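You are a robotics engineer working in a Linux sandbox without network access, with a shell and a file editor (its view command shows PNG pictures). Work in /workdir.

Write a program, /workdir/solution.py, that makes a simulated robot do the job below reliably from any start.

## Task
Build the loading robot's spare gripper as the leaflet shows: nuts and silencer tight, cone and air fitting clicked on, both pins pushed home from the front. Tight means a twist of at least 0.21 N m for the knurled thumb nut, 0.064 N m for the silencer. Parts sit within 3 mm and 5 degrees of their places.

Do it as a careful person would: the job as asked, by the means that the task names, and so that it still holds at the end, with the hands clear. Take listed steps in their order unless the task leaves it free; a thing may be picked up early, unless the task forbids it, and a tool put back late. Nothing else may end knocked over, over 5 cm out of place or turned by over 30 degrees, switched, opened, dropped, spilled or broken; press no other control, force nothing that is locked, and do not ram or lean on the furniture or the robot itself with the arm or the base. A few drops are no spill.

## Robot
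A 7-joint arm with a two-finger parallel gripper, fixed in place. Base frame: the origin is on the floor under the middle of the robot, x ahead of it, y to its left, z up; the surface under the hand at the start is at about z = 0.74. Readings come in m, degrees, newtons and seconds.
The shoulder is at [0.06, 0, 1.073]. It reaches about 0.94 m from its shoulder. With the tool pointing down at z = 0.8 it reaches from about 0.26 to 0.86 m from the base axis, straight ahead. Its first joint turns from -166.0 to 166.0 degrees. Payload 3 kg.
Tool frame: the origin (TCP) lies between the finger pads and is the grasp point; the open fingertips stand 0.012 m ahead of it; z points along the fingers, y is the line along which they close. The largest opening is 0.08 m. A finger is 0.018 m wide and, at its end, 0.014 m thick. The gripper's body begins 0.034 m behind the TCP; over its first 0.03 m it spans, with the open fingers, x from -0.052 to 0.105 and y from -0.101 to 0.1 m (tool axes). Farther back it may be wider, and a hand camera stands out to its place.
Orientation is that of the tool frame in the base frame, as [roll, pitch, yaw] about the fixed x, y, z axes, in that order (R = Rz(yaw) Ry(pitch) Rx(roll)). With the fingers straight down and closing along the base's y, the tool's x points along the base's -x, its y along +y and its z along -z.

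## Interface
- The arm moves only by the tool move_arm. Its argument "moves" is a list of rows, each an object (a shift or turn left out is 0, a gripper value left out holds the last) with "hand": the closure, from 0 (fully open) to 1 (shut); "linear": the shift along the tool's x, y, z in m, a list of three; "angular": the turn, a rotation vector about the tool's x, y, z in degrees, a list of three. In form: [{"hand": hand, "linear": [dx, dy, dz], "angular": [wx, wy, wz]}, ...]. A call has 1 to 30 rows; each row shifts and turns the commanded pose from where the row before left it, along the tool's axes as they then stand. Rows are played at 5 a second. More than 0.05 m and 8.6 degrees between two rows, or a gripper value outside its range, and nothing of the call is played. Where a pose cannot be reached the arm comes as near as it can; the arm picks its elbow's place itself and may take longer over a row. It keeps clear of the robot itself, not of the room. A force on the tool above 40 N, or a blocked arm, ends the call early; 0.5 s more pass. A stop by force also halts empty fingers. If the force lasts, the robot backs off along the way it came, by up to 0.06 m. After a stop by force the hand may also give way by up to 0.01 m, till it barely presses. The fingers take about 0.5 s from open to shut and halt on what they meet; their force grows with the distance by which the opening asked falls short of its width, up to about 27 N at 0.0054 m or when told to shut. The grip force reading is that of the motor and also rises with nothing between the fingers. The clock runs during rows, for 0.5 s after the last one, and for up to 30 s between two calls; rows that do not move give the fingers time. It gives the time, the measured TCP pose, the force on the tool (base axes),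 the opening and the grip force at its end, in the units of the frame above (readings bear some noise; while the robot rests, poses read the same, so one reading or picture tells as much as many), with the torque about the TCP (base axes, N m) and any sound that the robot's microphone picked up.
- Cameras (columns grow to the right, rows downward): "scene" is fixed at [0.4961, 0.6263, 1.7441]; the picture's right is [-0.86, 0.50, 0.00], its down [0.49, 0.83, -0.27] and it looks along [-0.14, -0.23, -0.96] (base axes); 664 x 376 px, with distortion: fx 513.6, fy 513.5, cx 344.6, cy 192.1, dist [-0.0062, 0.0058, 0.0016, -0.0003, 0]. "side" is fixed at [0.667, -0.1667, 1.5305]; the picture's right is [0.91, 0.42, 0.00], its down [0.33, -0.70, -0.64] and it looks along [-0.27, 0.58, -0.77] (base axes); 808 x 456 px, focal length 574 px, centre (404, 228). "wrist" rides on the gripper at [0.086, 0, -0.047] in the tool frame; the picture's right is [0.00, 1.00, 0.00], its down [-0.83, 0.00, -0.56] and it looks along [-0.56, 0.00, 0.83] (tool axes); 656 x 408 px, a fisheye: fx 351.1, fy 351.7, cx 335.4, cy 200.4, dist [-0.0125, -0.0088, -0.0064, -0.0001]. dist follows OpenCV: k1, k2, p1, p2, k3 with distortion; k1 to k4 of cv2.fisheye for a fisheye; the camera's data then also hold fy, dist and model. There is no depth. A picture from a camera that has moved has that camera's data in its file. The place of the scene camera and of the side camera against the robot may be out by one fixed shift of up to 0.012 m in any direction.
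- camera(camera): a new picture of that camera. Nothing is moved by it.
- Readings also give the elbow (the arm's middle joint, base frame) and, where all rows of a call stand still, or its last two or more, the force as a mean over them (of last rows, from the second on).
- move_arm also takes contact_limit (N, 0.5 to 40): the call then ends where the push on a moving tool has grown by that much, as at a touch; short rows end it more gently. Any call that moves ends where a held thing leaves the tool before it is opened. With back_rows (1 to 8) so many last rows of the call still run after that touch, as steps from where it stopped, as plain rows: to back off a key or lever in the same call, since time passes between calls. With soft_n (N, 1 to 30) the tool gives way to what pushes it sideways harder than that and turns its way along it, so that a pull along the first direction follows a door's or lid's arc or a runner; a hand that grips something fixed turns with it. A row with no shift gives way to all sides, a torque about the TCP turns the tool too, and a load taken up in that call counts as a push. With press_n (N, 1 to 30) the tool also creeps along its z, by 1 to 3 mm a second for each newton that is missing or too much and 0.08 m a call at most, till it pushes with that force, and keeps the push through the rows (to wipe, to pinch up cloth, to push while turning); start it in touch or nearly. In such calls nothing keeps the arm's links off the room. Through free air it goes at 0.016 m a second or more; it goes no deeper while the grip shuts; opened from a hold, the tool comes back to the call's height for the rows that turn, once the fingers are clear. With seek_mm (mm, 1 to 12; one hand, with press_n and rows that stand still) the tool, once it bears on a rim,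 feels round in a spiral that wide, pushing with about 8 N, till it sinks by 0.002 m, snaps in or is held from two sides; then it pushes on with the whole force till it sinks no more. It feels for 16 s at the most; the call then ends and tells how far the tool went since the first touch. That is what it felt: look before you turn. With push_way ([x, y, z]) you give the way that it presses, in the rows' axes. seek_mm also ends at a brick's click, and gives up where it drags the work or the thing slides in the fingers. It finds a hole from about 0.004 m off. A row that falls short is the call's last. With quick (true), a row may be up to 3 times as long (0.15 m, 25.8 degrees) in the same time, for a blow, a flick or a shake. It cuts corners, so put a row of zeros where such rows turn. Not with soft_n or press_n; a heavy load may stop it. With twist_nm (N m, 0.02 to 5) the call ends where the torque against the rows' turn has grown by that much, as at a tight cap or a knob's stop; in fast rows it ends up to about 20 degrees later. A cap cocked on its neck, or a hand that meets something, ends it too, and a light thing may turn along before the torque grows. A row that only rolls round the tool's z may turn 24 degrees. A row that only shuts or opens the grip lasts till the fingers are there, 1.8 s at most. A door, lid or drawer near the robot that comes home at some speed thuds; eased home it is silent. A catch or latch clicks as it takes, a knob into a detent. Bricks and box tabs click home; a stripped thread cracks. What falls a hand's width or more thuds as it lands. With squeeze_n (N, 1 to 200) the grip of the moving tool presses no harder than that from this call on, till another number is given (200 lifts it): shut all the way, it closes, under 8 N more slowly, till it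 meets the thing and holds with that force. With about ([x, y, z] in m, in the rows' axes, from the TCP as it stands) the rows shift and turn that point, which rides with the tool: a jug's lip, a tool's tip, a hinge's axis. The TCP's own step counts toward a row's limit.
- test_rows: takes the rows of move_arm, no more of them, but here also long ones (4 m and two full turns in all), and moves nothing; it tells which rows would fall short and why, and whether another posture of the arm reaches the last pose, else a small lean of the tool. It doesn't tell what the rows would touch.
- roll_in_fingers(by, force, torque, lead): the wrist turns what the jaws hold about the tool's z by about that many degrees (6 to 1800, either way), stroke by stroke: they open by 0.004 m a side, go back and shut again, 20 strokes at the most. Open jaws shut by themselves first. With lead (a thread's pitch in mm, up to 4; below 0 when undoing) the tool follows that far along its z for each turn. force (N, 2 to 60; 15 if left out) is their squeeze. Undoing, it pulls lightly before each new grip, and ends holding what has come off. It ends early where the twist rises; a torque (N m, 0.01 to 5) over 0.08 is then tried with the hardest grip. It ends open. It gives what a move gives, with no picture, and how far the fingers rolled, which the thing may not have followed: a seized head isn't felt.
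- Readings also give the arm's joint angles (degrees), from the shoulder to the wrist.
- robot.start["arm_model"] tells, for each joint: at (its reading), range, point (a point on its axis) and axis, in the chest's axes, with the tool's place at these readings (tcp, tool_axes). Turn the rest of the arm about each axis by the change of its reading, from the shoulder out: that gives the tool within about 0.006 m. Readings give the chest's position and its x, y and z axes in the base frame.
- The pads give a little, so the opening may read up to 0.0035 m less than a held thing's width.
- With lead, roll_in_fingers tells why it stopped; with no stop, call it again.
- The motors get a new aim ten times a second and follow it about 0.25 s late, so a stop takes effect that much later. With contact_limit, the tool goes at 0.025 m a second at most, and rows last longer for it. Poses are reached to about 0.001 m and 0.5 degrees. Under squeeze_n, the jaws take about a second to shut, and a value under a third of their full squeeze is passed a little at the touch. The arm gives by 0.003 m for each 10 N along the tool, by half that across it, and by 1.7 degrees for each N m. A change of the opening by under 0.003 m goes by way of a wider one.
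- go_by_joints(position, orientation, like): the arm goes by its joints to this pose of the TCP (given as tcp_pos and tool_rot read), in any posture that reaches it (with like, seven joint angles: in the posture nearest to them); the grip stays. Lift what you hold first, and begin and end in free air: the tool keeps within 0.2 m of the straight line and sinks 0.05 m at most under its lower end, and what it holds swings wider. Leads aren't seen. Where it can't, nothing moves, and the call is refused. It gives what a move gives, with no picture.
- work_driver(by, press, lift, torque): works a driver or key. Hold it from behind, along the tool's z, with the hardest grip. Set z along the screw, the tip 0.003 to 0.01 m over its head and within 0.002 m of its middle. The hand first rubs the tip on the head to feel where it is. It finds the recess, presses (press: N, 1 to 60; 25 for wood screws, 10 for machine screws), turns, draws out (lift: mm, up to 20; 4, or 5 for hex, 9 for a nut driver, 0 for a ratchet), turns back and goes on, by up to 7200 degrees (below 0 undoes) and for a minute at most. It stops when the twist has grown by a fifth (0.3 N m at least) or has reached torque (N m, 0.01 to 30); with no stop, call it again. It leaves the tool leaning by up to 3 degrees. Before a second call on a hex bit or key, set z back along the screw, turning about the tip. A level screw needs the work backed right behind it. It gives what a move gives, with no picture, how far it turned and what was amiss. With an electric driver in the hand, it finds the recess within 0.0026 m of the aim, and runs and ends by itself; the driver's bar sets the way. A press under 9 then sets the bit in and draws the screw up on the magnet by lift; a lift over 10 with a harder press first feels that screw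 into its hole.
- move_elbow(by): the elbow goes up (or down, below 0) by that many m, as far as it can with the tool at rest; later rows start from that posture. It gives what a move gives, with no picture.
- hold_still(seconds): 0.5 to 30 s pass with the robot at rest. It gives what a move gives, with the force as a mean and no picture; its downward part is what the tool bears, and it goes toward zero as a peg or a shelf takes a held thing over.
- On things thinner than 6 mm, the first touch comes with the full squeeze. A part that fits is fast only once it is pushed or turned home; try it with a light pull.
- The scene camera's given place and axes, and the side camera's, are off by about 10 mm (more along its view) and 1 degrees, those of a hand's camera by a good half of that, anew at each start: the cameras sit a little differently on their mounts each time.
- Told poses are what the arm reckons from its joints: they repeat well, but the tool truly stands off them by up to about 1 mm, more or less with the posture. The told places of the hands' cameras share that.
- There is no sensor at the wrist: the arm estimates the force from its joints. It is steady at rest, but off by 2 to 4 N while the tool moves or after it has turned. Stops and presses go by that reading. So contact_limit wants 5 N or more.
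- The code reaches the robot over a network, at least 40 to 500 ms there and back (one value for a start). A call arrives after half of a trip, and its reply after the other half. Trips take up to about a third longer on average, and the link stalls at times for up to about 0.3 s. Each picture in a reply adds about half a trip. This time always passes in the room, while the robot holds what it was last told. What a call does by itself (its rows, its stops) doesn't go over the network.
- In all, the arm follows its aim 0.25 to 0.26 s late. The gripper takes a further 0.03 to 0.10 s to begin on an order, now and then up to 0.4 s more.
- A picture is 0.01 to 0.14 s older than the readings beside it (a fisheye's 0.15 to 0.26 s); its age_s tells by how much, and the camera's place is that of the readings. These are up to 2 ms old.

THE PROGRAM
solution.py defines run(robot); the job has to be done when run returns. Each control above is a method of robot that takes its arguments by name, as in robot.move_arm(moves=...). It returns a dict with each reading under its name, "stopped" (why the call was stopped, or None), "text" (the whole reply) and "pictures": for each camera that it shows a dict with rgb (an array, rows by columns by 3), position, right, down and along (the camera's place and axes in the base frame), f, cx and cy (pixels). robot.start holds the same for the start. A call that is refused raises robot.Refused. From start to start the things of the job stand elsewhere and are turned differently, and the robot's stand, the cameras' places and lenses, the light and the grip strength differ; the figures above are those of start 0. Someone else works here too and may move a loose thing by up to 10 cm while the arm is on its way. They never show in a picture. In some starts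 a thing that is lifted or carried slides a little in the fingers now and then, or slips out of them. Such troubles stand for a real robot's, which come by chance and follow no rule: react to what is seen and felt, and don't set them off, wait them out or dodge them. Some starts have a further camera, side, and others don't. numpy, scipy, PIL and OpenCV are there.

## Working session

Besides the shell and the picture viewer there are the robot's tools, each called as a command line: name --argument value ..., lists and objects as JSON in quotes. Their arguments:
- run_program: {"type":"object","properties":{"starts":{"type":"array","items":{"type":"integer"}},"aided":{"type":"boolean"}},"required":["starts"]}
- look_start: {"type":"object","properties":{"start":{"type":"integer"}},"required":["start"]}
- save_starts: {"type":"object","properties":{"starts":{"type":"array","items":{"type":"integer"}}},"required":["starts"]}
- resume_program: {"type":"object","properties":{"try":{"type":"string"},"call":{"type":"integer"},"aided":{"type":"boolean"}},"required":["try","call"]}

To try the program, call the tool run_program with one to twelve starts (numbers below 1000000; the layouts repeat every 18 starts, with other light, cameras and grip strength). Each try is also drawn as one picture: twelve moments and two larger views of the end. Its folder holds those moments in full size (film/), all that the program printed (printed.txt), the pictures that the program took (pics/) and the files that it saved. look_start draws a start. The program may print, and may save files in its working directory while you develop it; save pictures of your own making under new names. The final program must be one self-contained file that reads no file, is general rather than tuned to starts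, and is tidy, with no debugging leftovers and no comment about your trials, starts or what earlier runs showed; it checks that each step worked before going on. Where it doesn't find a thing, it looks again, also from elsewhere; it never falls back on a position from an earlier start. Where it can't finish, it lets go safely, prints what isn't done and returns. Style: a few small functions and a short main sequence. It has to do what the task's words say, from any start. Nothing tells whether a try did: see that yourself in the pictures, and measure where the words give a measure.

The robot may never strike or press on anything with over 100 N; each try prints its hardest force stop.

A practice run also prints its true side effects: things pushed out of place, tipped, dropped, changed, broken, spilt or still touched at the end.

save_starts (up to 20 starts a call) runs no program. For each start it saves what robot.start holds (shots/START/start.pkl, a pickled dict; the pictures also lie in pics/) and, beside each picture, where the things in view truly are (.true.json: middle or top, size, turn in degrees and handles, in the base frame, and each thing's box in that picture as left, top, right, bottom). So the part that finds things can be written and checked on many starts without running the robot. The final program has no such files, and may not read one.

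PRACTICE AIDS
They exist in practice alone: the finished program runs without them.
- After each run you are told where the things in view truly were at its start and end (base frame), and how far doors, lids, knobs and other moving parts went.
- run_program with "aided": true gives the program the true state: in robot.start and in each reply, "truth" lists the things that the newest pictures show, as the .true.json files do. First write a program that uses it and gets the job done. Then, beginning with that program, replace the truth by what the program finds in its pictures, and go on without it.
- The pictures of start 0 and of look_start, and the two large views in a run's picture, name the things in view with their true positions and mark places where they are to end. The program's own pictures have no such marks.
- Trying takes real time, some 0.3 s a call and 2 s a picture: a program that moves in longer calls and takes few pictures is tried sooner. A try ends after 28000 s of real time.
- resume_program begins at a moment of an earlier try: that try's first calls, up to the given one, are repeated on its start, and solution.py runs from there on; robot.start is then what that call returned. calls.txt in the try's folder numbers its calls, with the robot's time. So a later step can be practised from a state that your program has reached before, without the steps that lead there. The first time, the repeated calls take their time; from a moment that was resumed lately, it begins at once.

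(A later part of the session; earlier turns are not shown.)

run_program --starts '[354,355,356,357,358,359]'

```text
start 354: the program ran to its end; ended at 1634 s after 823 calls; force stops 2, the hardest at 40 N; side effects: none; picture: runs/026_start354/film.png
truly, at the start (base frame, m): seal collar middle [0.108, 0.526, 0.744], turned 27.0 degrees; cylinder barrel middle [0.233, 0.616, 0.769], turned 160.0 degrees; piston middle [0.195, 0.807, 0.796], turned 125.0 degrees; return spring middle [0.2, 0.538, 0.756], turned 156.0 degrees; gripper head middle [0.221, 0.385, 0.758], turned -36.0 degrees; rod bush middle [0.275, 0.564, 0.759], turned -178.0 degrees; gripper jaw middle [0.636, 0.394, 0.782], turned 143.0 degrees; lock pin middle [0.374, 0.196, 0.756], turned 140.0 degrees; jaw pad middle [0.311, 0.272, 0.757], turned 67.0 degrees; gripper jaw middle [0.459, 0.451, 0.756], turned 44.0 degrees; lock pin middle [0.431, 0.191, 0.756], turned -45.0 degrees; jaw pad middle [0.49, 0.28, 0.757], turned 1.0 degrees; drive cone middle [0.139, 0.711, 0.754], turned 60.0 degrees; knurled thumb nut middle [0.143, 0.58, 0.75], turned -43.0 degrees; knurled thumb nut middle [0.032, 0.558, 0.75], turned -12.0 degrees; air fitting middle [0.608, 0.297, 0.765], turned -45.0 degrees
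truly, at the end (base frame, m): seal collar middle [0.343, 0.457, 0.776], turned 52.0 degrees; cylinder barrel middle [0.343, 0.456, 0.809], turned 167.0 degrees; piston middle [0.343, 0.456, 0.844], turned 142.0 degrees; return spring middle [0.344, 0.457, 0.818], turned -135.0 degrees; gripper head middle [0.342, 0.457, 0.857], turned -45.0 degrees; rod bush middle [0.343, 0.457, 0.86], turned 159.0 degrees; gripper jaw middle [0.321, 0.479, 0.895], turned 134.0 degrees; lock pin middle [0.374, 0.196, 0.756], turned 140.0 degrees; jaw pad middle [0.311, 0.272, 0.757], turned 67.0 degrees; gripper jaw middle [0.449, 0.474, 0.745], turned 135.0 degrees; lock pin middle [0.431, 0.191, 0.756], turned -45.0 degrees; jaw pad middle [0.49, 0.28, 0.757], turned 1.0 degrees; drive cone middle [0.343, 0.456, 0.9], turned 71.0 degrees; knurled thumb nut middle [0.399, 0.4, 0.863], turned -6.0 degrees; knurled thumb nut middle [0.286, 0.513, 0.863], turned 26.0 degrees; air fitting middle [0.262, 0.46, 0.781], turned 22.0 degrees
Trying again: the barrel slipped out of the fingers.
Trying again: the jaw slipped out of the fingers.
Trying again: the fingers did not close on the jaw.
Trying again: the fingers cannot get at the jaw.
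Trying again: the fingers cannot get at the jaw.
Trying again: the fingers cannot get at the jaw.
Trying again: the fingers cannot get at the jaw.
Trying again: the fingers cannot get at the jaw.
Trying again: the fingers cannot get at the jaw.
Trying again: the fingers cannot get at the jaw.
Trying again: the fingers cannot get at the jaw.
Stopped: the jaw is not in its place.
Not fitted: jaw, pin, pin, pad, pad.

start 355: the program ran to its end; ended at 1539 s after 883 calls; force stops 0; side effects: none; picture: runs/026_start355/film.png
truly, at the start (base frame, m): seal collar middle [0.408, 0.551, 0.744], turned 96.0 degrees; cylinder barrel middle [0.213, 0.503, 0.769], turned -69.0 degrees; piston middle [0.132, 0.74, 0.796], turned 136.0 degrees; return spring middle [0.08, 0.489, 0.756], turned -161.0 degrees; gripper head middle [0.286, 0.339, 0.758], turned -47.0 degrees; rod bush middle [0.146, 0.58, 0.759], turned 63.0 degrees; gripper jaw middle [0.383, 0.134, 0.782], turned -145.0 degrees; lock pin middle [0.424, 0.199, 0.756], turned -45.0 degrees; jaw pad middle [0.691, 0.377, 0.757], turned -62.0 degrees; gripper jaw middle [0.52, 0.239, 0.782], turned 108.0 degrees; lock pin middle [0.466, 0.156, 0.756], turned -45.0 degrees; jaw pad middle [0.62, 0.178, 0.757], turned 57.0 degrees; drive cone middle [0.161, 0.655, 0.754], turned -43.0 degrees; knurled thumb nut middle [0.154, 0.435, 0.75], turned -50.0 degrees; knurled thumb nut middle [0.049, 0.59, 0.75], turned -60.0 degrees; air fitting middle [0.643, 0.262, 0.765], turned -45.0 degrees
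truly, at the end (base frame, m): seal collar middle [0.378, 0.421, 0.776], turned 132.0 degrees; cylinder barrel middle [0.378, 0.421, 0.809], turned -97.0 degrees; piston middle [0.379, 0.421, 0.844], turned 107.0 degrees; return spring middle [0.38, 0.422, 0.818], turned 169.0 degrees; gripper head middle [0.379, 0.42, 0.857], turned -45.0 degrees; rod bush middle [0.379, 0.421, 0.86], turned -13.0 degrees; gripper jaw middle [0.357, 0.443, 0.895], turned -45.0 degrees; lock pin middle [0.392, 0.39, 0.864], turned -44.0 degrees; jaw pad middle [0.357, 0.443, 0.925], turned -45.0 degrees; gripper jaw middle [0.401, 0.399, 0.895], turned 135.0 degrees; lock pin middle [0.348, 0.433, 0.864], turned -47.0 degrees; jaw pad middle [0.401, 0.399, 0.925], turned 135.0 degrees; drive cone middle [0.379, 0.421, 0.9], turned -70.0 degrees; knurled thumb nut middle [0.322, 0.477, 0.863], turned -13.0 degrees; knurled thumb nut middle [0.435, 0.364, 0.863], turned -42.0 degrees; air fitting middle [0.298, 0.425, 0.781], turned -72.0 degrees
Trying again: the bush slipped out of the fingers.
Trying again: the jaw slipped out of the fingers.
The gripper is built.

start 356: the program ran to its end; ended at 2276 s after 1334 calls; force stops 0; side effects: none; picture: runs/026_start356/film.png
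truly, at the start (base frame, m): seal collar middle [0.373, -0.009, 0.744], turned -171.0 degrees; cylinder barrel middle [0.562, -0.052, 0.769], turned -101.0 degrees; piston middle [0.503, -0.325, 0.796], turned -19.0 degrees; return spring middle [0.567, -0.154, 0.756], turned 21.0 degrees; gripper head middle [0.325, -0.195, 0.758], turned 165.0 degrees; rod bush middle [0.43, -0.362, 0.759], turned 41.0 degrees; gripper jaw middle [0.09, -0.5, 0.782], turned 59.0 degrees; lock pin middle [0.042, -0.374, 0.748], turned -68.0 degrees; jaw pad middle [0.355, -0.504, 0.757], turned -133.0 degrees; gripper jaw middle [0.403, -0.399, 0.782], turned -103.0 degrees; lock pin middle [0.015, -0.466, 0.756], turned -135.0 degrees; jaw pad middle [0.29, -0.581, 0.757], turned 32.0 degrees; drive cone middle [0.493, -0.253, 0.754], turned 154.0 degrees; knurled thumb nut middle [0.473, -0.163, 0.75], turned -140.0 degrees; knurled thumb nut middle [0.469, -0.055, 0.75], turned 164.0 degrees; air fitting middle [0.12, -0.643, 0.765], turned -135.0 degrees
truly, at the end (base frame, m): seal collar middle [0.28, -0.379, 0.776], turned 169.0 degrees; cylinder barrel middle [0.279, -0.379, 0.809], turned -122.0 degrees; piston middle [0.279, -0.379, 0.844], turned -32.0 degrees; return spring middle [0.281, -0.379, 0.818], turned -22.0 degrees; gripper head middle [0.279, -0.379, 0.857], turned -135.0 degrees; rod bush middle [0.28, -0.379, 0.86], turned 59.0 degrees; gripper jaw middle [0.301, -0.357, 0.895], turned -136.0 degrees; lock pin middle [-0.115, -0.514, 0.748], turned -2.0 degrees; jaw pad middle [0.355, -0.504, 0.757], turned -133.0 degrees; gripper jaw middle [0.257, -0.401, 0.895], turned 45.0 degrees; lock pin middle [0.293, -0.348, 0.864], turned -137.0 degrees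; jaw pad middle [0.29, -0.581, 0.757], turned 32.0 degrees; drive cone middle [0.279, -0.379, 0.9], turned 118.0 degrees; knurled thumb nut middle [0.223, -0.435, 0.863], turned -61.0 degrees; knurled thumb nut middle [0.336, -0.322, 0.863], turned -164.0 degrees; air fitting middle [0.283, -0.298, 0.782], turned 1.0 degrees
Trying again: the jaw slipped out of the fingers.
Trying again: the jaw slipped out of the fingers.
Trying again: the jaw does not go into its place.
Trying again: the jaw does not sit right in the fingers.
Trying again: the arm did not get to where it was sent.
Trying again: the arm did not get to where it was sent.
Trying again: the arm did not get to where it was sent.
Trying again: the arm did not get to where it was sent.
Trying again: the arm did not get to where it was sent.
Trying again: the arm did not get to where it was sent.
Trying again: the arm did not get to where it was sent.
Trying again: the arm did not get to where it was sent.
Trying again: the arm did not get to where it was sent.
Trying again: the arm did not get to where it was sent.
Stopped: the pin is not in its place.
Not fitted: pin, pad, pad.

start 357: the program ran to its end; ended at 1415 s after 804 calls; force stops 2, the hardest at 40 N; side effects: none; picture: runs/026_start357/film.png
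truly, at the start (base frame, m): seal collar middle [0.013, 0.541, 0.744], turned 179.0 degrees; cylinder barrel middle [0.241, 0.599, 0.769], turned -98.0 degrees; piston middle [0.183, 0.527, 0.796], turned -41.0 degrees; return spring middle [0.13, 0.482, 0.756], turned 53.0 degrees; gripper head middle [0.26, 0.291, 0.758], turned 114.0 degrees; rod bush middle [0.176, 0.432, 0.759], turned -29.0 degrees; gripper jaw middle [0.444, 0.547, 0.782], turned -36.0 degrees; lock pin middle [0.398, 0.205, 0.751], turned -119.0 degrees; jaw pad middle [0.617, 0.394, 0.757], turned 5.0 degrees; gripper jaw middle [0.541, 0.451, 0.782], turned -37.0 degrees; lock pin middle [0.466, 0.156, 0.756], turned -45.0 degrees; jaw pad middle [0.769, 0.324, 0.757], turned 5.0 degrees; drive cone middle [0.142, 0.56, 0.754], turned -58.0 degrees; knurled thumb nut middle [0.109, 0.527, 0.75], turned -45.0 degrees; knurled thumb nut middle [0.073, 0.603, 0.75], turned 123.0 degrees; air fitting middle [0.623, 0.287, 0.762], turned -51.0 degrees
truly, at the end (base frame, m): seal collar middle [0.379, 0.421, 0.776], turned 151.0 degrees; cylinder barrel middle [0.378, 0.421, 0.809], turned -96.0 degrees; piston middle [0.378, 0.421, 0.844], turned -73.0 degrees; return spring middle [0.379, 0.422, 0.818], turned -18.0 degrees; gripper head middle [0.378, 0.421, 0.857], turned 135.0 degrees; rod bush middle [0.378, 0.421, 0.86], turned -7.0 degrees; gripper jaw middle [0.4, 0.399, 0.895], turned -45.0 degrees; lock pin middle [0.348, 0.434, 0.864], turned -46.0 degrees; jaw pad middle [0.357, 0.444, 0.925], turned -45.0 degrees; gripper jaw middle [0.357, 0.443, 0.895], turned -45.0 degrees; lock pin middle [0.392, 0.39, 0.864], turned -43.0 degrees; jaw pad middle [0.4, 0.399, 0.925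], turned -45.0 degrees; drive cone middle [0.378, 0.421, 0.9], turned -94.0 degrees; knurled thumb nut middle [0.435, 0.364, 0.863], turned 23.0 degrees; knurled thumb nut middle [0.322, 0.477, 0.863], turned 169.0 degrees; air fitting middle [0.298, 0.425, 0.781], turned 99.0 degrees
Trying again: the spring slipped out of the fingers.
The gripper is built.

start 358: the program ran to its end; ended at 1378 s after 866 calls; force stops 0; side effects: none; picture: runs/026_start358/film.png
truly, at the start (base frame, m): seal collar middle [0.503, 0.356, 0.744], turned -173.0 degrees; cylinder barrel middle [0.804, 0.009, 0.769], turned -126.0 degrees; piston middle [0.762, 0.141, 0.796], turned 10.0 degrees; return spring middle [0.696, 0.368, 0.756], turned -29.0 degrees; gripper head middle [0.507, 0.003, 0.758], turned 109.0 degrees; rod bush middle [0.785, 0.232, 0.759], turned -178.0 degrees; gripper jaw middle [0.726, 0.081, 0.782], turned -27.0 degrees; lock pin middle [0.54, -0.26, 0.756], turned -90.0 degrees; jaw pad middle [0.81, -0.18, 0.757], turned -89.0 degrees; gripper jaw middle [0.633, -0.323, 0.782], turned 177.0 degrees; lock pin middle [0.54, -0.32, 0.756], turned -90.0 degrees; jaw pad middle [0.799, -0.102, 0.757], turned 134.0 degrees; drive cone middle [0.689, 0.188, 0.754], turned -119.0 degrees; knurled thumb nut middle [0.638, 0.116, 0.75], turned -101.0 degrees; knurled thumb nut middle [0.534, 0.273, 0.75], turned -84.0 degrees; air fitting middle [0.74, -0.37, 0.765], turned -90.0 degrees
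truly, at the end (base frame, m): seal collar middle [0.665, -0.071, 0.776], turned 168.0 degrees; cylinder barrel middle [0.665, -0.071, 0.809], turned -96.0 degrees; piston middle [0.665, -0.071, 0.844], turned -8.0 degrees; return spring middle [0.665, -0.072, 0.818], turned -64.0 degrees; gripper head middle [0.665, -0.07, 0.857], turned 90.0 degrees; rod bush middle [0.665, -0.071, 0.86], turned -138.0 degrees; gripper jaw middle [0.665, -0.101, 0.895], turned -90.0 degrees; lock pin middle [0.653, -0.039, 0.864], turned -92.0 degrees; jaw pad middle [0.666, -0.04, 0.925], turned -90.0 degrees; gripper jaw middle [0.666, -0.039, 0.895], turned -90.0 degrees; lock pin middle [0.653, -0.101, 0.864], turned -88.0 degrees; jaw pad middle [0.665, -0.101, 0.925], turned -90.0 degrees; drive cone middle [0.665, -0.071, 0.9], turned -169.0 degrees; knurled thumb nut middle [0.665, -0.15, 0.863], turned 24.0 degrees; knurled thumb nut middle [0.665, 0.01, 0.863], turned -26.0 degrees; air fitting middle [0.611, -0.01, 0.781], turned -42.0 degrees
Trying again: the silencer slipped out of the fingers.
Trying again: the fingers did not close on the silencer.
Trying again: the nut slipped out of the fingers.
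The gripper is built.

start 359: the program ran to its end; ended at 1430 s after 791 calls; force stops 0; side effects: none; picture: runs/026_start359/film.png
truly, at the start (base frame, m): seal collar middle [0.407, 0.582, 0.744], turned -69.0 degrees; cylinder barrel middle [0.242, 0.493, 0.769], turned 110.0 degrees; piston middle [0.205, 0.432, 0.796], turned 121.0 degrees; return spring middle [0.557, 0.222, 0.756], turned 129.0 degrees; gripper head middle [0.319, 0.273, 0.758], turned -43.0 degrees; rod bush middle [0.355, 0.664, 0.759], turned 9.0 degrees; gripper jaw middle [0.562, 0.055, 0.782], turned 120.0 degrees; lock pin middle [0.459, 0.163, 0.756], turned -45.0 degrees; jaw pad middle [0.698, 0.307, 0.757], turned -69.0 degrees; gripper jaw middle [0.445, 0.491, 0.782], turned -12.0 degrees; lock pin middle [0.502, 0.121, 0.756], turned -45.0 degrees; jaw pad middle [0.251, 0.269, 0.757], turned 48.0 degrees; drive cone middle [0.238, 0.64, 0.754], turned 129.0 degrees; knurled thumb nut middle [0.13, 0.421, 0.75], turned -30.0 degrees; knurled thumb nut middle [0.112, 0.557, 0.75], turned -44.0 degrees; air fitting middle [0.679, 0.226, 0.765], turned -45.0 degrees
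truly, at the end (base frame, m): seal collar middle [0.414, 0.386, 0.776], turned -42.0 degrees; cylinder barrel middle [0.414, 0.386, 0.809], turned 104.0 degrees; piston middle [0.414, 0.386, 0.844], turned 98.0 degrees; return spring middle [0.415, 0.387, 0.818], turned 138.0 degrees; gripper head middle [0.415, 0.385, 0.857], turned -45.0 degrees; rod bush middle [0.415, 0.386, 0.86], turned 59.0 degrees; gripper jaw middle [0.393, 0.408, 0.895], turned -45.0 degrees; lock pin middle [0.427, 0.354, 0.864], turned -43.0 degrees; jaw pad middle [0.393, 0.408, 0.925], turned -45.0 degrees; gripper jaw middle [0.437, 0.364, 0.895], turned -45.0 degrees; lock pin middle [0.384, 0.399, 0.864], turned -47.0 degrees; jaw pad middle [0.436, 0.364, 0.925], turned -45.0 degrees; drive cone middle [0.414, 0.386, 0.9], turned 97.0 degrees; knurled thumb nut middle [0.357, 0.442, 0.863], turned 24.0 degrees; knurled thumb nut middle [0.47, 0.329, 0.863], turned 13.0 degrees; air fitting middle [0.333, 0.39, 0.781], turned 21.0 degrees
Trying again: the arm did not get to where it was sent.
The gripper is built.
```

```bash
cd /workdir && ls src dev && wc -l src/*.py && ls runs/026_start354 runs/026_start354/pics | tail -30 && cat /tmp/u1.py && cat /tmp/ed.py && cat dev/mont.py
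```

```text
dev:
build.sh
cal0.npy
cam.py
core0.py
e1.py
e13.py
e2.py
e20.py
e3.py
e4.py
e5.py
e6.py
e7.py
e8.py
e9.py
fake.py
lay.py
leaf.py
leaf0.png
leaf1.png
leaf2.png
lg.py
lib0.py
m1.png
m2.png
meas1.py
meas2.py
mk.sh
mont.py
pinlook.py
rec.py
recov.py
show.sh
tools.py
trace.py
tri.py
v1.py

src:
a_geom.py
b_parts.py
c_view.py
d_arm.py
e_base.py
f_find.py
g_steps.py
h_plan.py
i_cell.py
j_handle.py
k_build.py
  204 src/a_geom.py
   76 src/b_parts.py
  192 src/c_view.py
  166 src/d_arm.py
  113 src/e_base.py
  257 src/f_find.py
   26 src/g_steps.py
  191 src/h_plan.py
  131 src/i_cell.py
  287 src/j_handle.py
  235 src/k_build.py
 1878 total
846_wrist.json
846_wrist.png
848_wrist.json
848_wrist.png
852_wrist.json
852_wrist.png
855_wrist.json
855_wrist.png
857_wrist.json
857_wrist.png
859_wrist.json
859_wrist.png
861_wrist.json
861_wrist.png
863_wrist.json
863_wrist.png
865_wrist.json
865_wrist.png
868_wrist.json
868_wrist.png
870_wrist.json
870_wrist.png
874_wrist.json
874_wrist.png
876_wrist.json
876_wrist.png
878_wrist.json
878_wrist.png
880_wrist.json
880_wrist.png
exec(open('/workdir/dev/tools.py').read())
def pic(run,n):
    f=f'/workdir/runs/{run}/pics/{n:03d}_wrist'; j=json.load(open(f+'.json')); j['rgb']=cv2.imread(f+'.png')[...,::-1].copy(); return j
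def nums(run): return sorted(int(os.path.basename(f).split('_')[0]) for f in glob.glob(f'/workdir/runs/{run}/pics/*_wrist.png'))
def recal(run):
    N=nums(run); mat=np.array([120.,135,115])
    V=[View(pic(run,n),79.9,np.eye(4),mat) for n in N[:20]]
    return N,V
def setup(run,first=2):
    N,V=recal(run); V=V[first:first+14]
    base,mount=calibrate(V,base_at(ports_in(V[1]))); mat=mat_colour([View(v.picture,79.9,mount,np.array([120.,135,115])) for v in V],base)
    V=[View(v.picture,79.9,mount,mat) for v in V]
    return base,mount,mat,V
def sub(f,a,b):
    f='/workdir/'+f; s=open(f).read(); assert s.count(a)==1,(f,s.count(a),a); open(f,'w').write(s.replace(a,b))
def between_sub(f,a,b,new):
    f='/workdir/'+f; s=open(f).read(); i=s.index(a); j=s.index(b,i); open(f,'w').write(s[:i]+new+s[j:])
import sys, cv2, numpy as np
def mont(files, out, cols=2, w=None, scale=None):
    ims=[cv2.imread(f) if isinstance(f,str) else f for f in files]
    if w: ims=[cv2.resize(i,(w,int(i.shape[0]*w/i.shape[1])),interpolation=cv2.INTER_AREA if w<i.shape[1] else cv2.INTER_CUBIC) for i in ims]
    if scale: ims=[cv2.resize(i,None,fx=scale,fy=scale,interpolation=cv2.INTER_CUBIC) for i in ims]
    H=max(i.shape[0] for i in ims); W=max(i.shape[1] for i in ims)
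    rows=(len(ims)+cols-1)//cols
    o=np.zeros((rows*H,cols*W,3),np.uint8)
    for k,i in enumerate(ims):
        o[k//cols*H:k//cols*H+i.shape[0],k%cols*W:k%cols*W+i.shape[1]]=i
    cv2.imwrite(out,o)
if __name__=='__main__':
    mont(sys.argv[3:],sys.argv[1],int(sys.argv[2]))
```

```bash
cd /workdir && sed -n 1,700p solution.py
```

```text
"""Builds the spare gripper as its leaflet shows. Lengths are in mm and angles in degrees.

The wrist camera finds the base and the parts by laying their shapes on its pictures. Each step of the leaflet then
fetches a part, feels it into its place, makes it fast, and looks whether it is there; see build() at the end.
"""
import contextlib
import copy
import functools
import itertools
import operator
from collections import Counter, namedtuple

import cv2
import numpy as np
from scipy.ndimage import maximum_filter1d
from scipy.optimize import least_squares
from scipy.spatial import ConvexHull, cKDTree
from scipy.spatial.transform import Rotation

X, Y, Z = np.eye(3)
COLOURS = ('', 'blue', 'red', 'brass', 'bronze', 'orange', 'black', 'grey', 'white', 'cream', 'paper')


class Trouble(Exception):
    """A step that did not work."""


# ---------------------------------------------------------------- poses

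def shift(x=0.0, y=0.0, z=0.0):
    T = np.eye(4)
    T[:3, 3] = x, y, z
    return T


def turn(x=0.0, y=0.0, z=0.0):
    T = np.eye(4)
    T[:3, :3] = Rotation.from_rotvec([x, y, z], degrees=True).as_matrix()
    return T


def frame(axes, origin):
    T = shift(*origin)
    T[:3, :3] = axes
    return T


def nudge(v):
    """The pose given by three shifts and a rotation vector."""
    return shift(*v[:3]) @ turn(*v[3:6])


def gap(A, B):
    """The shifts and rotation vector that lead from A to B, in A's axes."""
    T = np.linalg.inv(A) @ B
    return np.r_[T[:3, 3], Rotation.from_matrix(T[:3, :3]).as_rotvec(degrees=True)]


def carry(T, points):
    return np.asarray(points, float) @ T[:3, :3].T + T[:3, 3]


def unit(v):
    return v / np.maximum(np.linalg.norm(v, axis=-1, keepdims=True), 1e-9)


def heading(v):
    return np.degrees(np.arctan2(v[1], v[0]))


def wrap(angle, period=360.0):
    return (angle + period / 2) % period - period / 2


inv = np.linalg.inv
norm = np.linalg.norm


# ---------------------------------------------------------------- shapes

class Solid:
    """A convex body of one colour, with points along its edges."""

    def __init__(self, colour, corners):
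        self.colour, self.corners = colour, np.asarray(corners, float)
        self.low, self.high, hull = self.corners.min(0), self.corners.max(0), ConvexHull(self.corners)
        self.planes = np.unique(hull.equations.round(5), axis=0)
        normal, rows = hull.equations[:, :3], []
        for f, k in itertools.product(range(len(normal)), range(3)):
            g = hull.neighbors[f, k]
            if g > f and normal[f] @ normal[g] < 0.9999:
                a, b = self.corners[np.delete(hull.simplices[f], k)]
                n = max(1, round(norm(b - a) / 2.5))
                rows += [np.r_[a + (b - a) * (i + 0.5) / n, unit(b - a), normal[f], normal[g]] for i in range(n)]
        self.edges = np.reshape(rows, (-1, 4, 3))
        self.faces, self.volume = self.corners[hull.simplices], hull.volume

    def skin(self, cell):
        """Points all over the surface."""
        points = []
        for a, b, c in self.faces:
            u, v = np.meshgrid(*[np.linspace(0, 1, int(norm(p - a) / cell) + 2) for p in (b, c)])
            points.append(a + np.outer(u[u + v <= 1], b - a) + np.outer(v[u + v <= 1], c - a))
        points = np.vstack(points)
        return points[np.unique((points / cell).round(), axis=0, return_index=True)[1]]

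    def core(self, cell):
        """Points all round, a little under the surface."""
        middle = self.corners.mean(0)
        return middle + (self.skin(cell) - middle) * np.maximum(1 - 5 / (self.high - self.low), 0.4)

    def distance(self, points):
        return (points @ self.planes[:, :3].T + self.planes[:, 3]).max(-1)

    def clearance(self, points, far):
        """How near the nearest of the points comes, up to far."""
        for k in (2, 0, 1):
            points = points[(points[:, k] > self.low[k] - far) & (points[:, k] < self.high[k] + far)]
        return self.distance(points).min(initial=far)

    def crossing(self, points, eye, margin=-0.05):
        """At what share of the way from each point to the eye this body is left behind; 0 if it is not in the way."""
        outside = points @ self.planes[:, :3].T + self.planes[:, 3] - margin
        rate = (eye - points) @ self.planes[:, :3].T
        t = -outside / np.where(abs(rate) < 1e-9, 1e-9, rate)
        enter, leave = np.where(rate < 0, t, 0).max(1), np.where(rate >= 0, t, 1).min(1)
        return leave * (enter < leave)


def circle(radius, z=0.0, n=32):
    a = np.arange(n) * 2 * np.pi / n
    return np.c_[radius * np.cos(a), radius * np.sin(a), np.full(n, z)]


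def lathe(colour, *profile, at=np.eye(4)):
    """A turned body from (radius, height) pairs."""
    return Solid(colour, carry(at, np.vstack([circle(r, z) for r, z in profile])))


def block(colour, xs, ys, zs):
    return Solid(colour, list(itertools.product(xs, ys, zs)))


def rim(radius, at):
    """Edge points of a circle on a flat face, such as the mouth of a hole."""
    out = circle(1.0, n=int(np.clip(radius * 3, 16, 48)))
    up = np.tile(at[:3, 2], (len(out), 1))
    return np.stack([carry(at, out * radius), np.cross(up, out @ at[:3, :3].T), up, np.zeros_like(up)], 1)


def girdle(radius, z):
    """Edge points of a line round a turned body."""
    out = circle(1.0)
    return np.stack([out * radius + z * Z, np.cross(Z, out), out, 0 * out], 1)


def seam(a, b, normal):
    """Edge points of a straight line on a flat face."""
    a, b = np.array(a, float), np.array(b, float)
    return np.array([[point, unit(b - a), normal, 0 * normal] for point in np.linspace(a, b, round(norm(b - a)))])


def mass_of(solids):
    return np.average([s.corners.mean(0) for s in solids], 0, [s.volume for s in solids])


class Shape:
    """A part, as convex bodies and the rims of its holes. One can see into a bore from the top."""

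    def __init__(self, solids, rims=(), bore=0):
        self.solids, self.bore = solids, bore
        self.edges = np.concatenate([s.edges for s in solids] + list(rims))
        colours = [COLOURS.index(s.colour) for s in solids for _ in s.edges]
        self.colours = np.pad(colours, (0, len(self.edges) - len(colours)))
        self.corners = np.vstack([s.corners for s in solids])
        cells = [np.clip(max(s.high - s.low) / 30, 1.5, 8) for s in solids]
        self.skin = np.vstack([s.skin(cell) for s, cell in zip(solids, cells)])
        self.core = np.vstack([s.core(2 * cell) for s, cell in zip(solids, cells)])
        self.mass, self.volume = mass_of(solids), sum(s.volume for s in solids)
        self.middle = (self.corners.min(0) + self.corners.max(0)) / 2
        self.flip = shift(*self.middle) @ turn(x=180) @ shift(*-self.middle)

    def contains(self, points):
        inside = np.min([s.distance(points) for s in self.solids], axis=0) < 0.5
        return inside & (norm(points[:, :2], axis=1) >= self.bore - 1)

    def hides(self, points, eye):
        hidden = np.any([s.crossing(points, eye) for s in self.solids], axis=0)
        if self.bore:
            mouth = points + (eye - points) * (self.corners[:, 2].max() - points[:, 2:]) / (eye[2] - points[:, 2:])
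            hidden &= np.maximum(norm(mouth[:, :2], axis=1), norm(points[:, :2], axis=1)) > self.bore - 1
        return hidden

    def seen_from(self, eye):
        """The edge points that the eye sees: which they are, and whether each lies on the outline."""
        point, _, a, b = self.edges.transpose(1, 0, 2)
        sight = unit(eye - point)
        fa, fb = (a * sight).sum(1), (b * sight).sum(1)
        flat = self.colours == 0
        outline = ((fa > 0) != (fb > 0)) & ~flat
        crease = (fa > 0.25) & (flat | (fb > 0.25) & ((a * b).sum(1) < 0.5))
        index = np.flatnonzero(outline | crease)
        index = index[~self.hides(point[index], eye)]
        return index, outline[index]


# ---------------------------------------------------------------- the kit
# A part goes in along its -z. The base's origin is under its boss, on its top face; its front is -y.

def chamfered(colour, x, y, *profile):
    """A bar from its half widths and (inset, height) pairs."""
    return Solid(colour, [(sx * (x - by), sy * (y - by), z) for sx in SIDES for sy in SIDES for by, z in profile])


SIDES = (-1, 1)
BENCH = -32.0
PORT_X, PORT_Y, STUD_X, POCKET_X = 60.0, -54.0, 80.0, 31.0

BASE = Shape(
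    [block('grey', (-96, 96), (-72, 36), (-22, 0)), block('grey', (-113.5, 113.5), (-79.5, 48.5), (BENCH, -22)),
     lathe('grey', (18.4, 0), (18.4, 14.5), (15.5, 17.5))]
    + [lathe('grey', (7, 0), (7, 67), at=shift(s * STUD_X)) for s in SIDES]
    + [lathe('grey', (3.9, 67), (3.9, 88.8), (2.5, 90.3), at=shift(s * STUD_X)) for s in SIDES],
    [rim(r, shift(s * PORT_X, PORT_Y)) for s in SIDES for r in (4.3, 9.1, 12.0)])
PLATE = block('white', (-96, 96), (-72, 36), (-1, 0.1))

SHAPES = {
    'fitting': Shape([lathe('brass', (3, 0), (3.9, 1.5), (3.9, 8.8)), lathe('brass', (7.9, 8.8), (7.9, 15.2)),
                      lathe('black', (7.4, 15.2), (7.4, 31.2)), lathe('blue', (8.5, 31.2), (8.5, 35.6))],
                     [rim(2.8, shift(z=35.6))]),
    'silencer': Shape([lathe('brass', (3, 0), (3.9, 1.5), (3.9, 8.8)), lathe('brass', (8.5, 8.8), (8.5, 20.8)),
                       lathe('bronze', (7.4, 20.8), (6, 37), (4, 39))]),
    'collar': Shape([lathe('black', (25.3, 0), (25.3, 8))], [rim(19, shift(z=8)), rim(19, turn(x=180))]),
    'barrel': Shape([lathe('blue', (23.4, 0), (23.4, 58))], [rim(19, shift(z=58)), rim(19, turn(x=180))], bore=19),
    'piston': Shape([lathe('grey', (16.5, 0), (18.4, 2), (18.4, 14)), lathe('grey', (5.7, 14), (5.7, 110), (3.7, 112))],
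                    [girdle(18.4, z) for z in (6.2, 9.4)]),
    'spring': Shape([lathe('red', (10.2, 0.8), (10.2, 31.2))]),
    'head': Shape([block('orange', (-96.2, 96.2), (-22, 22), (0, 13.7))]
                  + [block('orange', (s * 18.5, s * 43.6), (-22, 22), (13.7, 36)) for s in SIDES],
                  [rim(9.4, shift(z=13.7))] + [rim(4.7, shift(s * STUD_X, 0, 13.7)) for s in SIDES]
                  + [rim(3.6, shift(s * POCKET_X, t * 22, 25) @ turn(x=-90 * t)) for s in SIDES for t in SIDES]),
    'nut': Shape([lathe('brass', (9, 0), (9, 7.2)), lathe('brass', (14.1, 7.2), (14.1, 20.6))],
                 [rim(4.3, shift(z=20.6)), rim(4.3, turn(x=180))]),
    'bush': Shape([lathe('brass', (8.8, 0), (8.8, 12)), lathe('brass', (12.3, 12), (12.3, 37.4))],
                  [rim(6, shift(z=37.4)), rim(6, turn(x=180))]),
    'cone': Shape([lathe('black', (12, 0), (12, 17.7), (5.4, 27.6))]),
    'jaw': Shape([chamfered('grey', 5.9, 11.9, (1, 0), (0, 2), (0, 22.2)),
                  chamfered('grey', 4, 16, (0, 22.2), (0, 81.3), (1.5, 84.2))],
                 [rim(3.5, shift(0, t * 11.9, 11) @ turn(x=-90 * t)) for t in SIDES]),
    'pin': Shape([lathe('grey', (1, 0), (2.9, 4.9), (2.9, 47.9)), lathe('red', (7.5, 47.9), (7.5, 74.4))]),
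    'pad': Shape([block('black', (-8.4, 8.4), (-20.4, 20.4), (0, 33.8))]),
    'stand': Shape([block('cream', (-105, 105), (-31.7, 31.7), (0, 4))]
                   + [block('cream', (x - 12, x + 12), (-18, 18), (4, 20)) for x in (-80, -20)]
                   + [lathe('cream', (10.5, 4), (10.5, 15.8), at=shift(x)) for x in (35, 85)]),
    'rack': Shape([block('cream', (-55, 55), (-40, 40), (0, 8))]
                  + [block('cream', (s * 22, s * 38), (19, 28), (8, 13)) for s in SIDES]
                  + [block('cream', (x - 1.5, x + 1.5), (-30, -16), (8, 10.5)) for x in (-37.5, -22.5, 22.5, 37.5)]),
    'leaflet': Shape([Solid('paper', [(sx * 210, y + 0.55 * up, 0.835 * up)
                                      for sx in SIDES for y in (0, 3) for up in (0, 300)])]),
    'base': Shape(BASE.solids + [PLATE]),
}
KIT = dict(fitting=1, silencer=1, collar=1, barrel=1, piston=1, spring=1, head=1, nut=2, bush=1, cone=1,
           jaw=2, pin=2, pad=2)
FLAT_SIDED = ('head', 'jaw', 'pad')
EITHER_END_UP = ('collar', 'barrel', 'spring')


class Thing:
    def __init__(self, kind, pose, score=1.0):
        self.kind, self.shape, self.pose, self.score = kind, SHAPES[kind], pose, score

    @property
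    def middle(self):
        return carry(self.pose, self.shape.middle)

    def overlaps(self, other):
        return other.shape.contains(carry(inv(other.pose) @ self.pose, self.shape.core)).mean() > 0.15


score_of = operator.attrgetter('score')


# ---------------------------------------------------------------- pictures

def sample(image, pixels):
    flat = np.asarray(pixels, np.float32).reshape(-1, 2)
    rows = np.vstack([flat, np.zeros((1000 - len(flat) % 1000, 2), np.float32)]).reshape(-1, 1000, 2)
    values = cv2.remap(image, rows, None, cv2.INTER_CUBIC, borderMode=cv2.BORDER_CONSTANT)
    return values.reshape((-1,) + image.shape[2:])[:len(flat)].reshape(pixels.shape[:-1] + image.shape[2:])


def ramp(x, low, high):
    return np.clip((x - low) / (high - low), 0, 1)


def stains_of(rgb, mat):
    """For each of COLOURS, how much each pixel has it. Hues and brightness count against the mat's near by."""
    r, g, b = np.moveaxis(np.log((rgb + 8) / (mat + 8), dtype=np.float32), 2, 0)
    warmth, pallor, light = r - b, (r + b) / 2 - g, (r + g + b) / 3
    bare = np.float32((abs(warmth) < 0.08) & (abs(pallor) < 0.035) & (light > -0.6))
    light -= cv2.blur(light * bare, (151, 151)) / (cv2.blur(bare, (151, 151)) + 0.02)
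    warm, ruddy, plain = ramp(warmth, 0.32, 0.5), ramp(pallor, 0.22, 0.36), ramp(abs(warmth), 0.45, 0.25)
    yellowish, pale = ramp(pallor + 0.2 * warmth, 0.18, 0.1), ramp(pallor, 0.025, 0.06) * plain
    maps = {'': 0 * light,
            'blue': ramp(-warmth, 0.25, 0.55),
            'red': warm * ruddy,
            'brass': warm * yellowish,
            'bronze': warm * (1 - ruddy) * ramp(warmth, 1.2, 1.0),
            'orange': ramp(warmth, 0.45, 0.7) * (1 - ruddy) * (1 - yellowish),
            'black': np.maximum(pale * ramp(light, -0.35, -0.65), plain * ramp(light, -0.55, -0.85)),
            'grey': pale * ramp(warmth, 0.11, 0.05) * ramp(light, -1.05, -0.8),
            'white': pale * ramp(light, 0.05, 0.2),
            'cream': pale * ramp(warmth, 0.05, 0.11) * ramp(light, -0.7, -0.45),
            'paper': pale * ramp(light, -0.7, -0.45)}
    return np.array([255 * maps[colour] for colour in COLOURS], np.uint8)


class View:
    """A picture of the wrist camera. Its true pose is the told one times the mount's error."""

    def __init__(self, picture, opening, mount, mat):
        self.picture, self.opening = picture, opening
        axes = Rotation.from_matrix(np.c_[picture['right'], picture['down'], picture['along']]).as_matrix()
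        self.told = frame(axes, np.array(picture['position']) * 1000)
        self.pose = self.told @ mount
        self.focal = np.array([picture['f'], picture['fy']])
        self.centre = np.array([picture['cx'], picture['cy']])
        self.bend = np.r_[picture['dist'][::-1], 1]
        rgb = cv2.GaussianBlur(picture['rgb'].astype(np.float32), (0, 0), 0.6)
< truncated lines 330-393 >
...elf, thing):
        """Whether the bare mat shows where a thing near by should be."""
        pixels = self.project(carry(thing.pose, thing.shape.skin[::5]))
        in_sight = norm(thing.middle - self.pose[:3, 3]) < 400 and self.shows(pixels).mean() > 0.7
        return in_sight and self.stains.max(0)[self.cells(pixels[self.shows(pixels)])].mean() < 80

    def edges_of(self, shape, T):
        """The edge points in sight of a shape posed at T in the camera's frame, and whether each is on its outline."""
        index, outer = shape.seen_from(inv(T)[:3, 3])
        for screen in self.screens:
            into = inv(screen.pose) @ self.pose
            keep = ~screen.shape.hides(carry(into @ T, shape.edges[index, 0]), into[:3, 3])
            index, outer = index[keep], outer[keep]
        return index, outer

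    def outline(self, shape, T):
        """The same as indices, pixels and normals."""
        index, _ = self.edges_of(shape, T)
        point, tangent = shape.edges[index, 0], shape.edges[index, 1]
        at = self.pixels(carry(T, point))
        along = unit(self.pixels(carry(T, point + 0.1 * tangent)) - at)
        return index, at, np.c_[-along[:, 1], along[:, 0]]

    def edges_near(self, shape, T, reach):
        """The picture's edges within reach of a shape's: index, pixel, normal and weight of each."""
        index, at, normal = self.outline(shape, T)
        steps = np.arange(-reach - 1, reach + 1.01, 0.5)
        line = at[:, None] + steps[:, None] * normal[:, None]
        keep = self.shows(line).all(1)
        index, at, normal = index[keep], at[keep], normal[keep]
        profile = sample(self.tone, line[keep])
        slope = norm(profile[:, 2:] - profile[:, :-2], axis=2)
        before, here, after, steps = slope[:, :-2], slope[:, 1:-1], slope[:, 2:], steps[2:-2]
        peak = (here >= before) & (here > after)
        best = np.arange(len(at)), (np.sqrt(here) * peak * np.exp(-0.85 * (steps / reach) ** 2)).argmax(1)
        bulge = np.minimum(before[best] - 2 * here[best] + after[best], -1e-6)
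        offset = steps[best[1]] + np.clip(0.25 * (before[best] - after[best]) / bulge, -0.5, 0.5)
        return index, at + offset[:, None] * normal, normal, np.clip((here[best] - 4) / 20, 0, 1) * peak[best]


def fit(place, spread, reaches=(5, 3, 2, 1.5, 1.5)):
    """Lays shapes on the pictures' edges. place(x) lists (view, shape, pose in the camera's frame).

    x starts at zero and is expected within spread. Returns x and the share of edge points that agree.
    """
    x, prior = np.zeros(len(spread)), 1 / np.square(spread)
    for reach in reaches:
        found = [view.edges_near(shape, T, reach) for view, shape, T in place(x)]
        clear = np.concatenate([edge[3] for edge in found])

        def misses(x):
            return np.concatenate([((view.pixels(carry(T, shape.edges[i, 0])) - at) * normal).sum(1)
                                   for (view, shape, T), (i, at, normal, _) in zip(place(x), found)])

        miss = misses(x)
        J = np.array([(misses(x + 0.01 * e) - miss) / 0.01 for e in np.eye(len(x))]).T
        step = np.zeros(len(x))
        for _ in range(6):
            weight = clear / (1 + ((miss + J @ step) / (0.3 * reach)) ** 2)
            step = -np.linalg.solve(J.T * weight @ J + np.diag(prior), J.T @ (weight * miss) + prior * x)
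        x = x + step
    return x, np.sum((abs(miss + J @ step) < 0.9) & (clear > 0.15)) / max(len(miss), 12)


def colour_match(views, shape, T, offsets=np.zeros((1, 3)), band=1.6):
    """For each offset of a shape from T: how much of its colour lies just inside its outline, and just outside."""
    inside, outside, count = np.zeros((3, len(offsets)))
    for view in views:
        eye = (inv(T) @ view.pose)[:3, 3]
        index, outer = view.edges_of(shape, inv(view.pose) @ T)
        index = index[outer][::1 + outer.sum() // 50]
        point, tangent, a, b = shape.edges[index].transpose(1, 0, 2)
        out = band * unit(np.cross(tangent, point - eye))
        out *= np.sign((out * (a + b)).sum(1, keepdims=True))
        keep = ~shape.hides(eye + 3 * (point + out - eye), eye)
        (within, seen), (without, clear) = [
            view.stain(shape.colours[index[keep]], carry(T, (point + s * out)[keep]) + offsets[:, None]) for s in SIDES]
        seen &= clear
        inside, outside, count = inside + (within * seen).sum(1), outside + (without * seen).sum(1), count + seen.sum(1)
    return inside / (count + 3), outside / (count + 3)


# ---------------------------------------------------------------- the arm

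DOWN = turn(y=180)
CAMERA = shift(85.85, 0, -47.35) @ turn(y=-34.2) @ turn(z=90)
SHOULDER = np.array([60.0, 0.0, 1073.0])
BENCH_GUESS = 740.0
FULL_OPENING = 80.0
EMPTY = 3.5  # an opening under which the fingers hold nothing
GIVE = 0.33  # how far the arm yields to each newton


def finger_corners(opening, margin=0.0):
    """The corners of the convex pieces of both fingers, in the tool's frame."""
    sections = ((12, 9, 0, 11), (-12, 9, 0, 15), (-36, 11, 2, 27))
    return [np.array([(sx * (x + margin), side * (opening / 2 + y), z + margin) for z, x, inner, outer in piece
                      for sx in SIDES for y in (inner - margin, outer + margin)])
            for side in SIDES for piece in (sections[:2], sections[1:])]


def hand_at(point, yaw, tilt=0.0):
    """The tool at a point, fingers down, its camera facing yaw; tilt swings the fingers that way."""
    return shift(*point) @ turn(z=yaw) @ turn(y=-tilt) @ DOWN


def looking_at(point, distance, yaw, tilt=0.0):
    T = hand_at(point, yaw, tilt)
    return shift(*(point - carry(T @ CAMERA, [0, 0, distance]))) @ T


def raised(T, z):
    return shift(z=max(z - T[2, 3], 0)) @ T


def bearing(point):
    return heading(point - SHOULDER)


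def out_at(azimuth, radius, z):
    return carry(shift(*SHOULDER[:2]) @ turn(z=azimuth), [radius, 0, z])


def within(point, nearest, farthest):
    """The point, moved toward or away from the robot into a ring round it."""
    return out_at(bearing(point), np.clip(norm((point - SHOULDER)[:2]), nearest, farthest), point[2])


def wrist_roll(T):
    """How far the hand is turned from the middle of the last joint's range."""
    return wrap(heading((T[1, 1] - T[0, 0], -T[1, 0] - T[0, 1])) - bearing(T[:3, 3]) - 45)


def yaw_of(T):
    return wrist_roll(T) + bearing(T[:3, 3]) + 45


def between(A, B, step, swing):
    """Poses on the straight way from A to B, turning the way round that the wrist allows."""
    ends = [np.r_[T[:3, 3], yaw_of(T), gap(turn(z=yaw_of(T)), T @ DOWN)[3:]] for T in (A, B)]
    way = ends[1] - ends[0]
    n = max(1, int(np.ceil(max(norm(way[:3]) / step, norm(way[3:]) / swing))))
    return [shift(*v[:3]) @ turn(z=v[3]) @ turn(*v[4:]) @ DOWN for v in np.linspace(*ends, n + 1)[1:]]


def rows_through(start, targets, step=48.0, swing=8.2):
    poses = [start]
    for target in targets:
        poses += between(poses[-1], target, step, swing)
    gaps = [gap(A, B) for A, B in zip(poses, poses[1:])]
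    return [{'linear': (g[:3] / 1000).tolist(), 'angular': g[3:].tolist()} for g in gaps]


class Arm:
    """Moves the tool by absolute poses and keeps the latest readings."""

    def __init__(self, robot):
        self.robot, self.mount, self.mat = robot, np.eye(4), np.array([120.0, 135.0, 115.0])
        self.sounds = ''
        self.read(robot.start)

    def read(self, reply):
        """Takes in a reply; True if its call ran to the end."""
        self.pose = frame(Rotation.from_euler('xyz', reply['tool_rot'], degrees=True).as_matrix(),
                          np.array(reply['tcp_pos']) * 1000)
        self.opening, self.joints = reply['gripper_width'] * 1000, reply['joint angles']
        self.holds = reply['grip_force'] > 10 and self.opening > EMPTY
        self.force = np.array(reply.get('mean force', reply['wrist_force']))
        self.sounds += ''.join(line for line in reply.get('text', '').split('\n') if line.startswith('heard'))
        return not reply.get('stopped')

    def play(self, rows, **options):
        """False if something ended the rows early."""
        return all(self.read(self.robot.move_arm(moves=rows[first:first + 30], **options))
                   for first in range(0, len(rows), 30))

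    def move(self, *targets, step=48.0, rest=1, **options):
        """Goes through the targets; False if it did not get to the last one."""
        done = self.play(rows_through(self.pose, targets, step) + [{}] * rest, **options)
        return done and abs(gap(self.pose, targets[-1])).max() < 8

    def roll(self, angle, **options):
        """Turns the tool about its own z."""
        count = int(abs(angle) // 23) + 1
        return self.play([{'angular': [0, 0, angle / count]}] * count, **options)

    def feel(self, *targets, step=2.0):
        """Goes slowly through the targets; False if it touched something on the way."""
        return self.move(*targets, step=step, contact_limit=6 if step < 3 else 8)

    def press(self, way, force, *targets, **options):
        """Pushes along a way in the base frame, through the targets if any, and then eases off."""
        rows = rows_through(self.pose, targets) or [{}] * 7
        self.play(rows, press_n=force, push_way=(way @ self.pose[:3, :3]).round(4).tolist(), **options)
        self.move(shift(*way * min(self.force @ way, 0) * GIVE) @ self.pose)

    def settle(self, target):
        """Takes out what the last move left of the way to the target."""
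        for _ in range(2):
            if abs(target - self.pose)[:3, 3].max() > 0.6 or abs(gap(self.pose, target)[3:]).max() > 0.5:
                self.move(target)

    def resists_pull(self):
        """Whether what the fingers hold stays down under a light pull; if it does, the pull is taken off again."""
        before = self.pose[2, 3]
        self.move(shift(z=4) @ self.pose, step=2, rest=2)
        resists = self.pose[2, 3] - before < 2.2
        if resists:
            self.move(shift(z=-4) @ self.pose, step=2)
        return resists

    def straighten(self, target):
        """If the elbow has strayed sideways, brings it back on a way high over the bench toward the target."""
        if abs(self.joints[2]) > 22:
            azimuth, height = bearing(target[:3, 3]), BENCH_GUESS + 340
            self.move(raised(self.pose, height))
            pose = hand_at(out_at(azimuth, 480, height), yaw_of(target))
            angles = Rotation.from_matrix(pose[:3, :3]).as_euler('xyz', degrees=True)
            with contextlib.suppress(self.robot.Refused):
                self.read(self.robot.go_by_joints(position=(pose[:3, 3] / 1000).tolist(), orientation=angles.tolist(),
                                                  like=[azimuth, -10, 0, 131, 0, 59, -45 - wrist_roll(pose)]))

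    def travel(self, target, height):
        """Up to the height, across and down to the target."""
        self.straighten(target)
        if not self.move(raised(self.pose, height), raised(target, height), target):
            raise Trouble('the arm did not get to where it was sent')

    def reaches(self, *targets):
        try:
            reply = self.robot.test_rows(moves=rows_through(self.pose, targets, 400.0, 45.0))
        except self.robot.Refused:
            return False
        return 'would fall short: row' not in reply['text']

    def grip(self, opening, squeeze=200):
        """Sets the fingers' opening; False if a force stopped them."""
        return self.play([{'hand': float(np.clip(1 - opening / FULL_OPENING, 0, 1))}], squeeze_n=squeeze)

    def view(self, picture, opening):
        return View(picture, opening, self.mount, self.mat)

    def look(self):
        view = self.view(self.robot.camera(camera='wrist')['pictures']['wrist'], self.opening)
        self.pose = view.told @ inv(CAMERA)
        return view


# ---------------------------------------------------------------- finding the base and the camera's mount

OPEN_FINGERS = Shape([block('', (-1, 1), (-1, 1), (-61, -60))],
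                     [seam((9, s * y, -4), (9, s * y, 7), X) for s in SIDES for y in (49.3, 54.3)]
                     + [seam((9, s * 43, 9.75), (9, s * 49, 9.75), X) for s in SIDES])


def grid(T, xs, ys, cell):
    """The points of a rectangle in T's xy plane, as rows by columns."""
    x, y = np.meshgrid(np.arange(*xs, cell), np.arange(*ys, cell))
    return carry(T, np.dstack([x, y, 0 * x]))


def ports_in(view):
    """The middles of the blue and the yellow ring round the base's two ports, or None."""
    points = grid(shift(*view.pose[:2, 3], BENCH_GUESS - BENCH), (-350, 350), (-350, 350), 1.0)
    pixels = view.project(points)
    rgb = view.picture['rgb'][view.cells(pixels)] + 20.0
    blueness = (rgb[..., 2] - rgb[..., :2].mean(2)) / rgb.mean(2) * view.shows(pixels)
    r = np.hypot(*np.mgrid[-18:19, -18:19])
    bands = [(abs(r - middle) < 1.5).astype(np.float32) for middle in (10.5, 6.5, 15)]
    ring, inside, outside = [cv2.filter2D(blueness.astype(np.float32), -1, band / band.sum()) for band in bands]
    peaks = []
    for score in (ring - np.maximum(inside, outside), np.minimum(inside, outside) - ring):
        top = (score == cv2.dilate(score, np.ones((15, 15)))) & (score > 0.09)
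        peaks.append(list(zip(score[top], outside[top], points[top])))
    pairs = [(a * b, p, q) for (a, by_p, p), (b, by_q, q) in itertools.product(*peaks)
             if abs(norm(p - q) - 2 * PORT_X) < 15 and abs(by_p - by_q) < 0.2 and abs(by_p + by_q) < 0.6]
    return np.array(max(pairs, key=lambda pair: pair[0])[1:]) if pairs else None


def base_at(ports):
    return shift(*ports.mean(0)) @ turn(z=heading(ports[1] - ports[0])) @ shift(y=-PORT_Y)


def search_base(arm):
    """Sweeps over the bench, beginning where the scene camera looks, till the ports show."""
    scene = arm.robot.start['pictures']['scene']
    eye, along = np.array(scene['position']) * 1000, np.array(scene['along'])
    first = bearing(eye + along * (BENCH_GUESS - eye[2]) / along[2])
    for radius, offset in itertools.product((470, 380, 580), (0, -30, 30, -60, 60, -90, 90)):
        azimuth = float(np.clip(first + offset, -130, 130))
        arm.travel(hand_at(out_at(azimuth, radius, 1050), azimuth, -15), 1050)
        ports = ports_in(arm.look())
        if ports is not None and (ports.mean(0) - SHOULDER) @ base_at(ports)[:3, 1] > 0:
            return base_at(ports)
    raise Trouble('the base is not to be seen')


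def calibrate(views, base):
    """The base's pose and the camera's error on its mount, from pictures of the base."""
    seen = [(view, ports_in(view)) for view in views]
    seen = [(view, view.project(ports)) for view, ports in seen
            if ports is not None and norm(base_at(ports)[:3, 3] - base[:3, 3]) < 30]
    if len(seen) < 4:
        raise Trouble('the base shows in too few pictures')
    spread = np.r_[10, 10, 10, 1e-3, 1e-3, 3, 8, 8, 12, 1, 1, 1]
    ports = [(s * PORT_X, PORT_Y, 0) for s in SIDES]

    def place(x):
```

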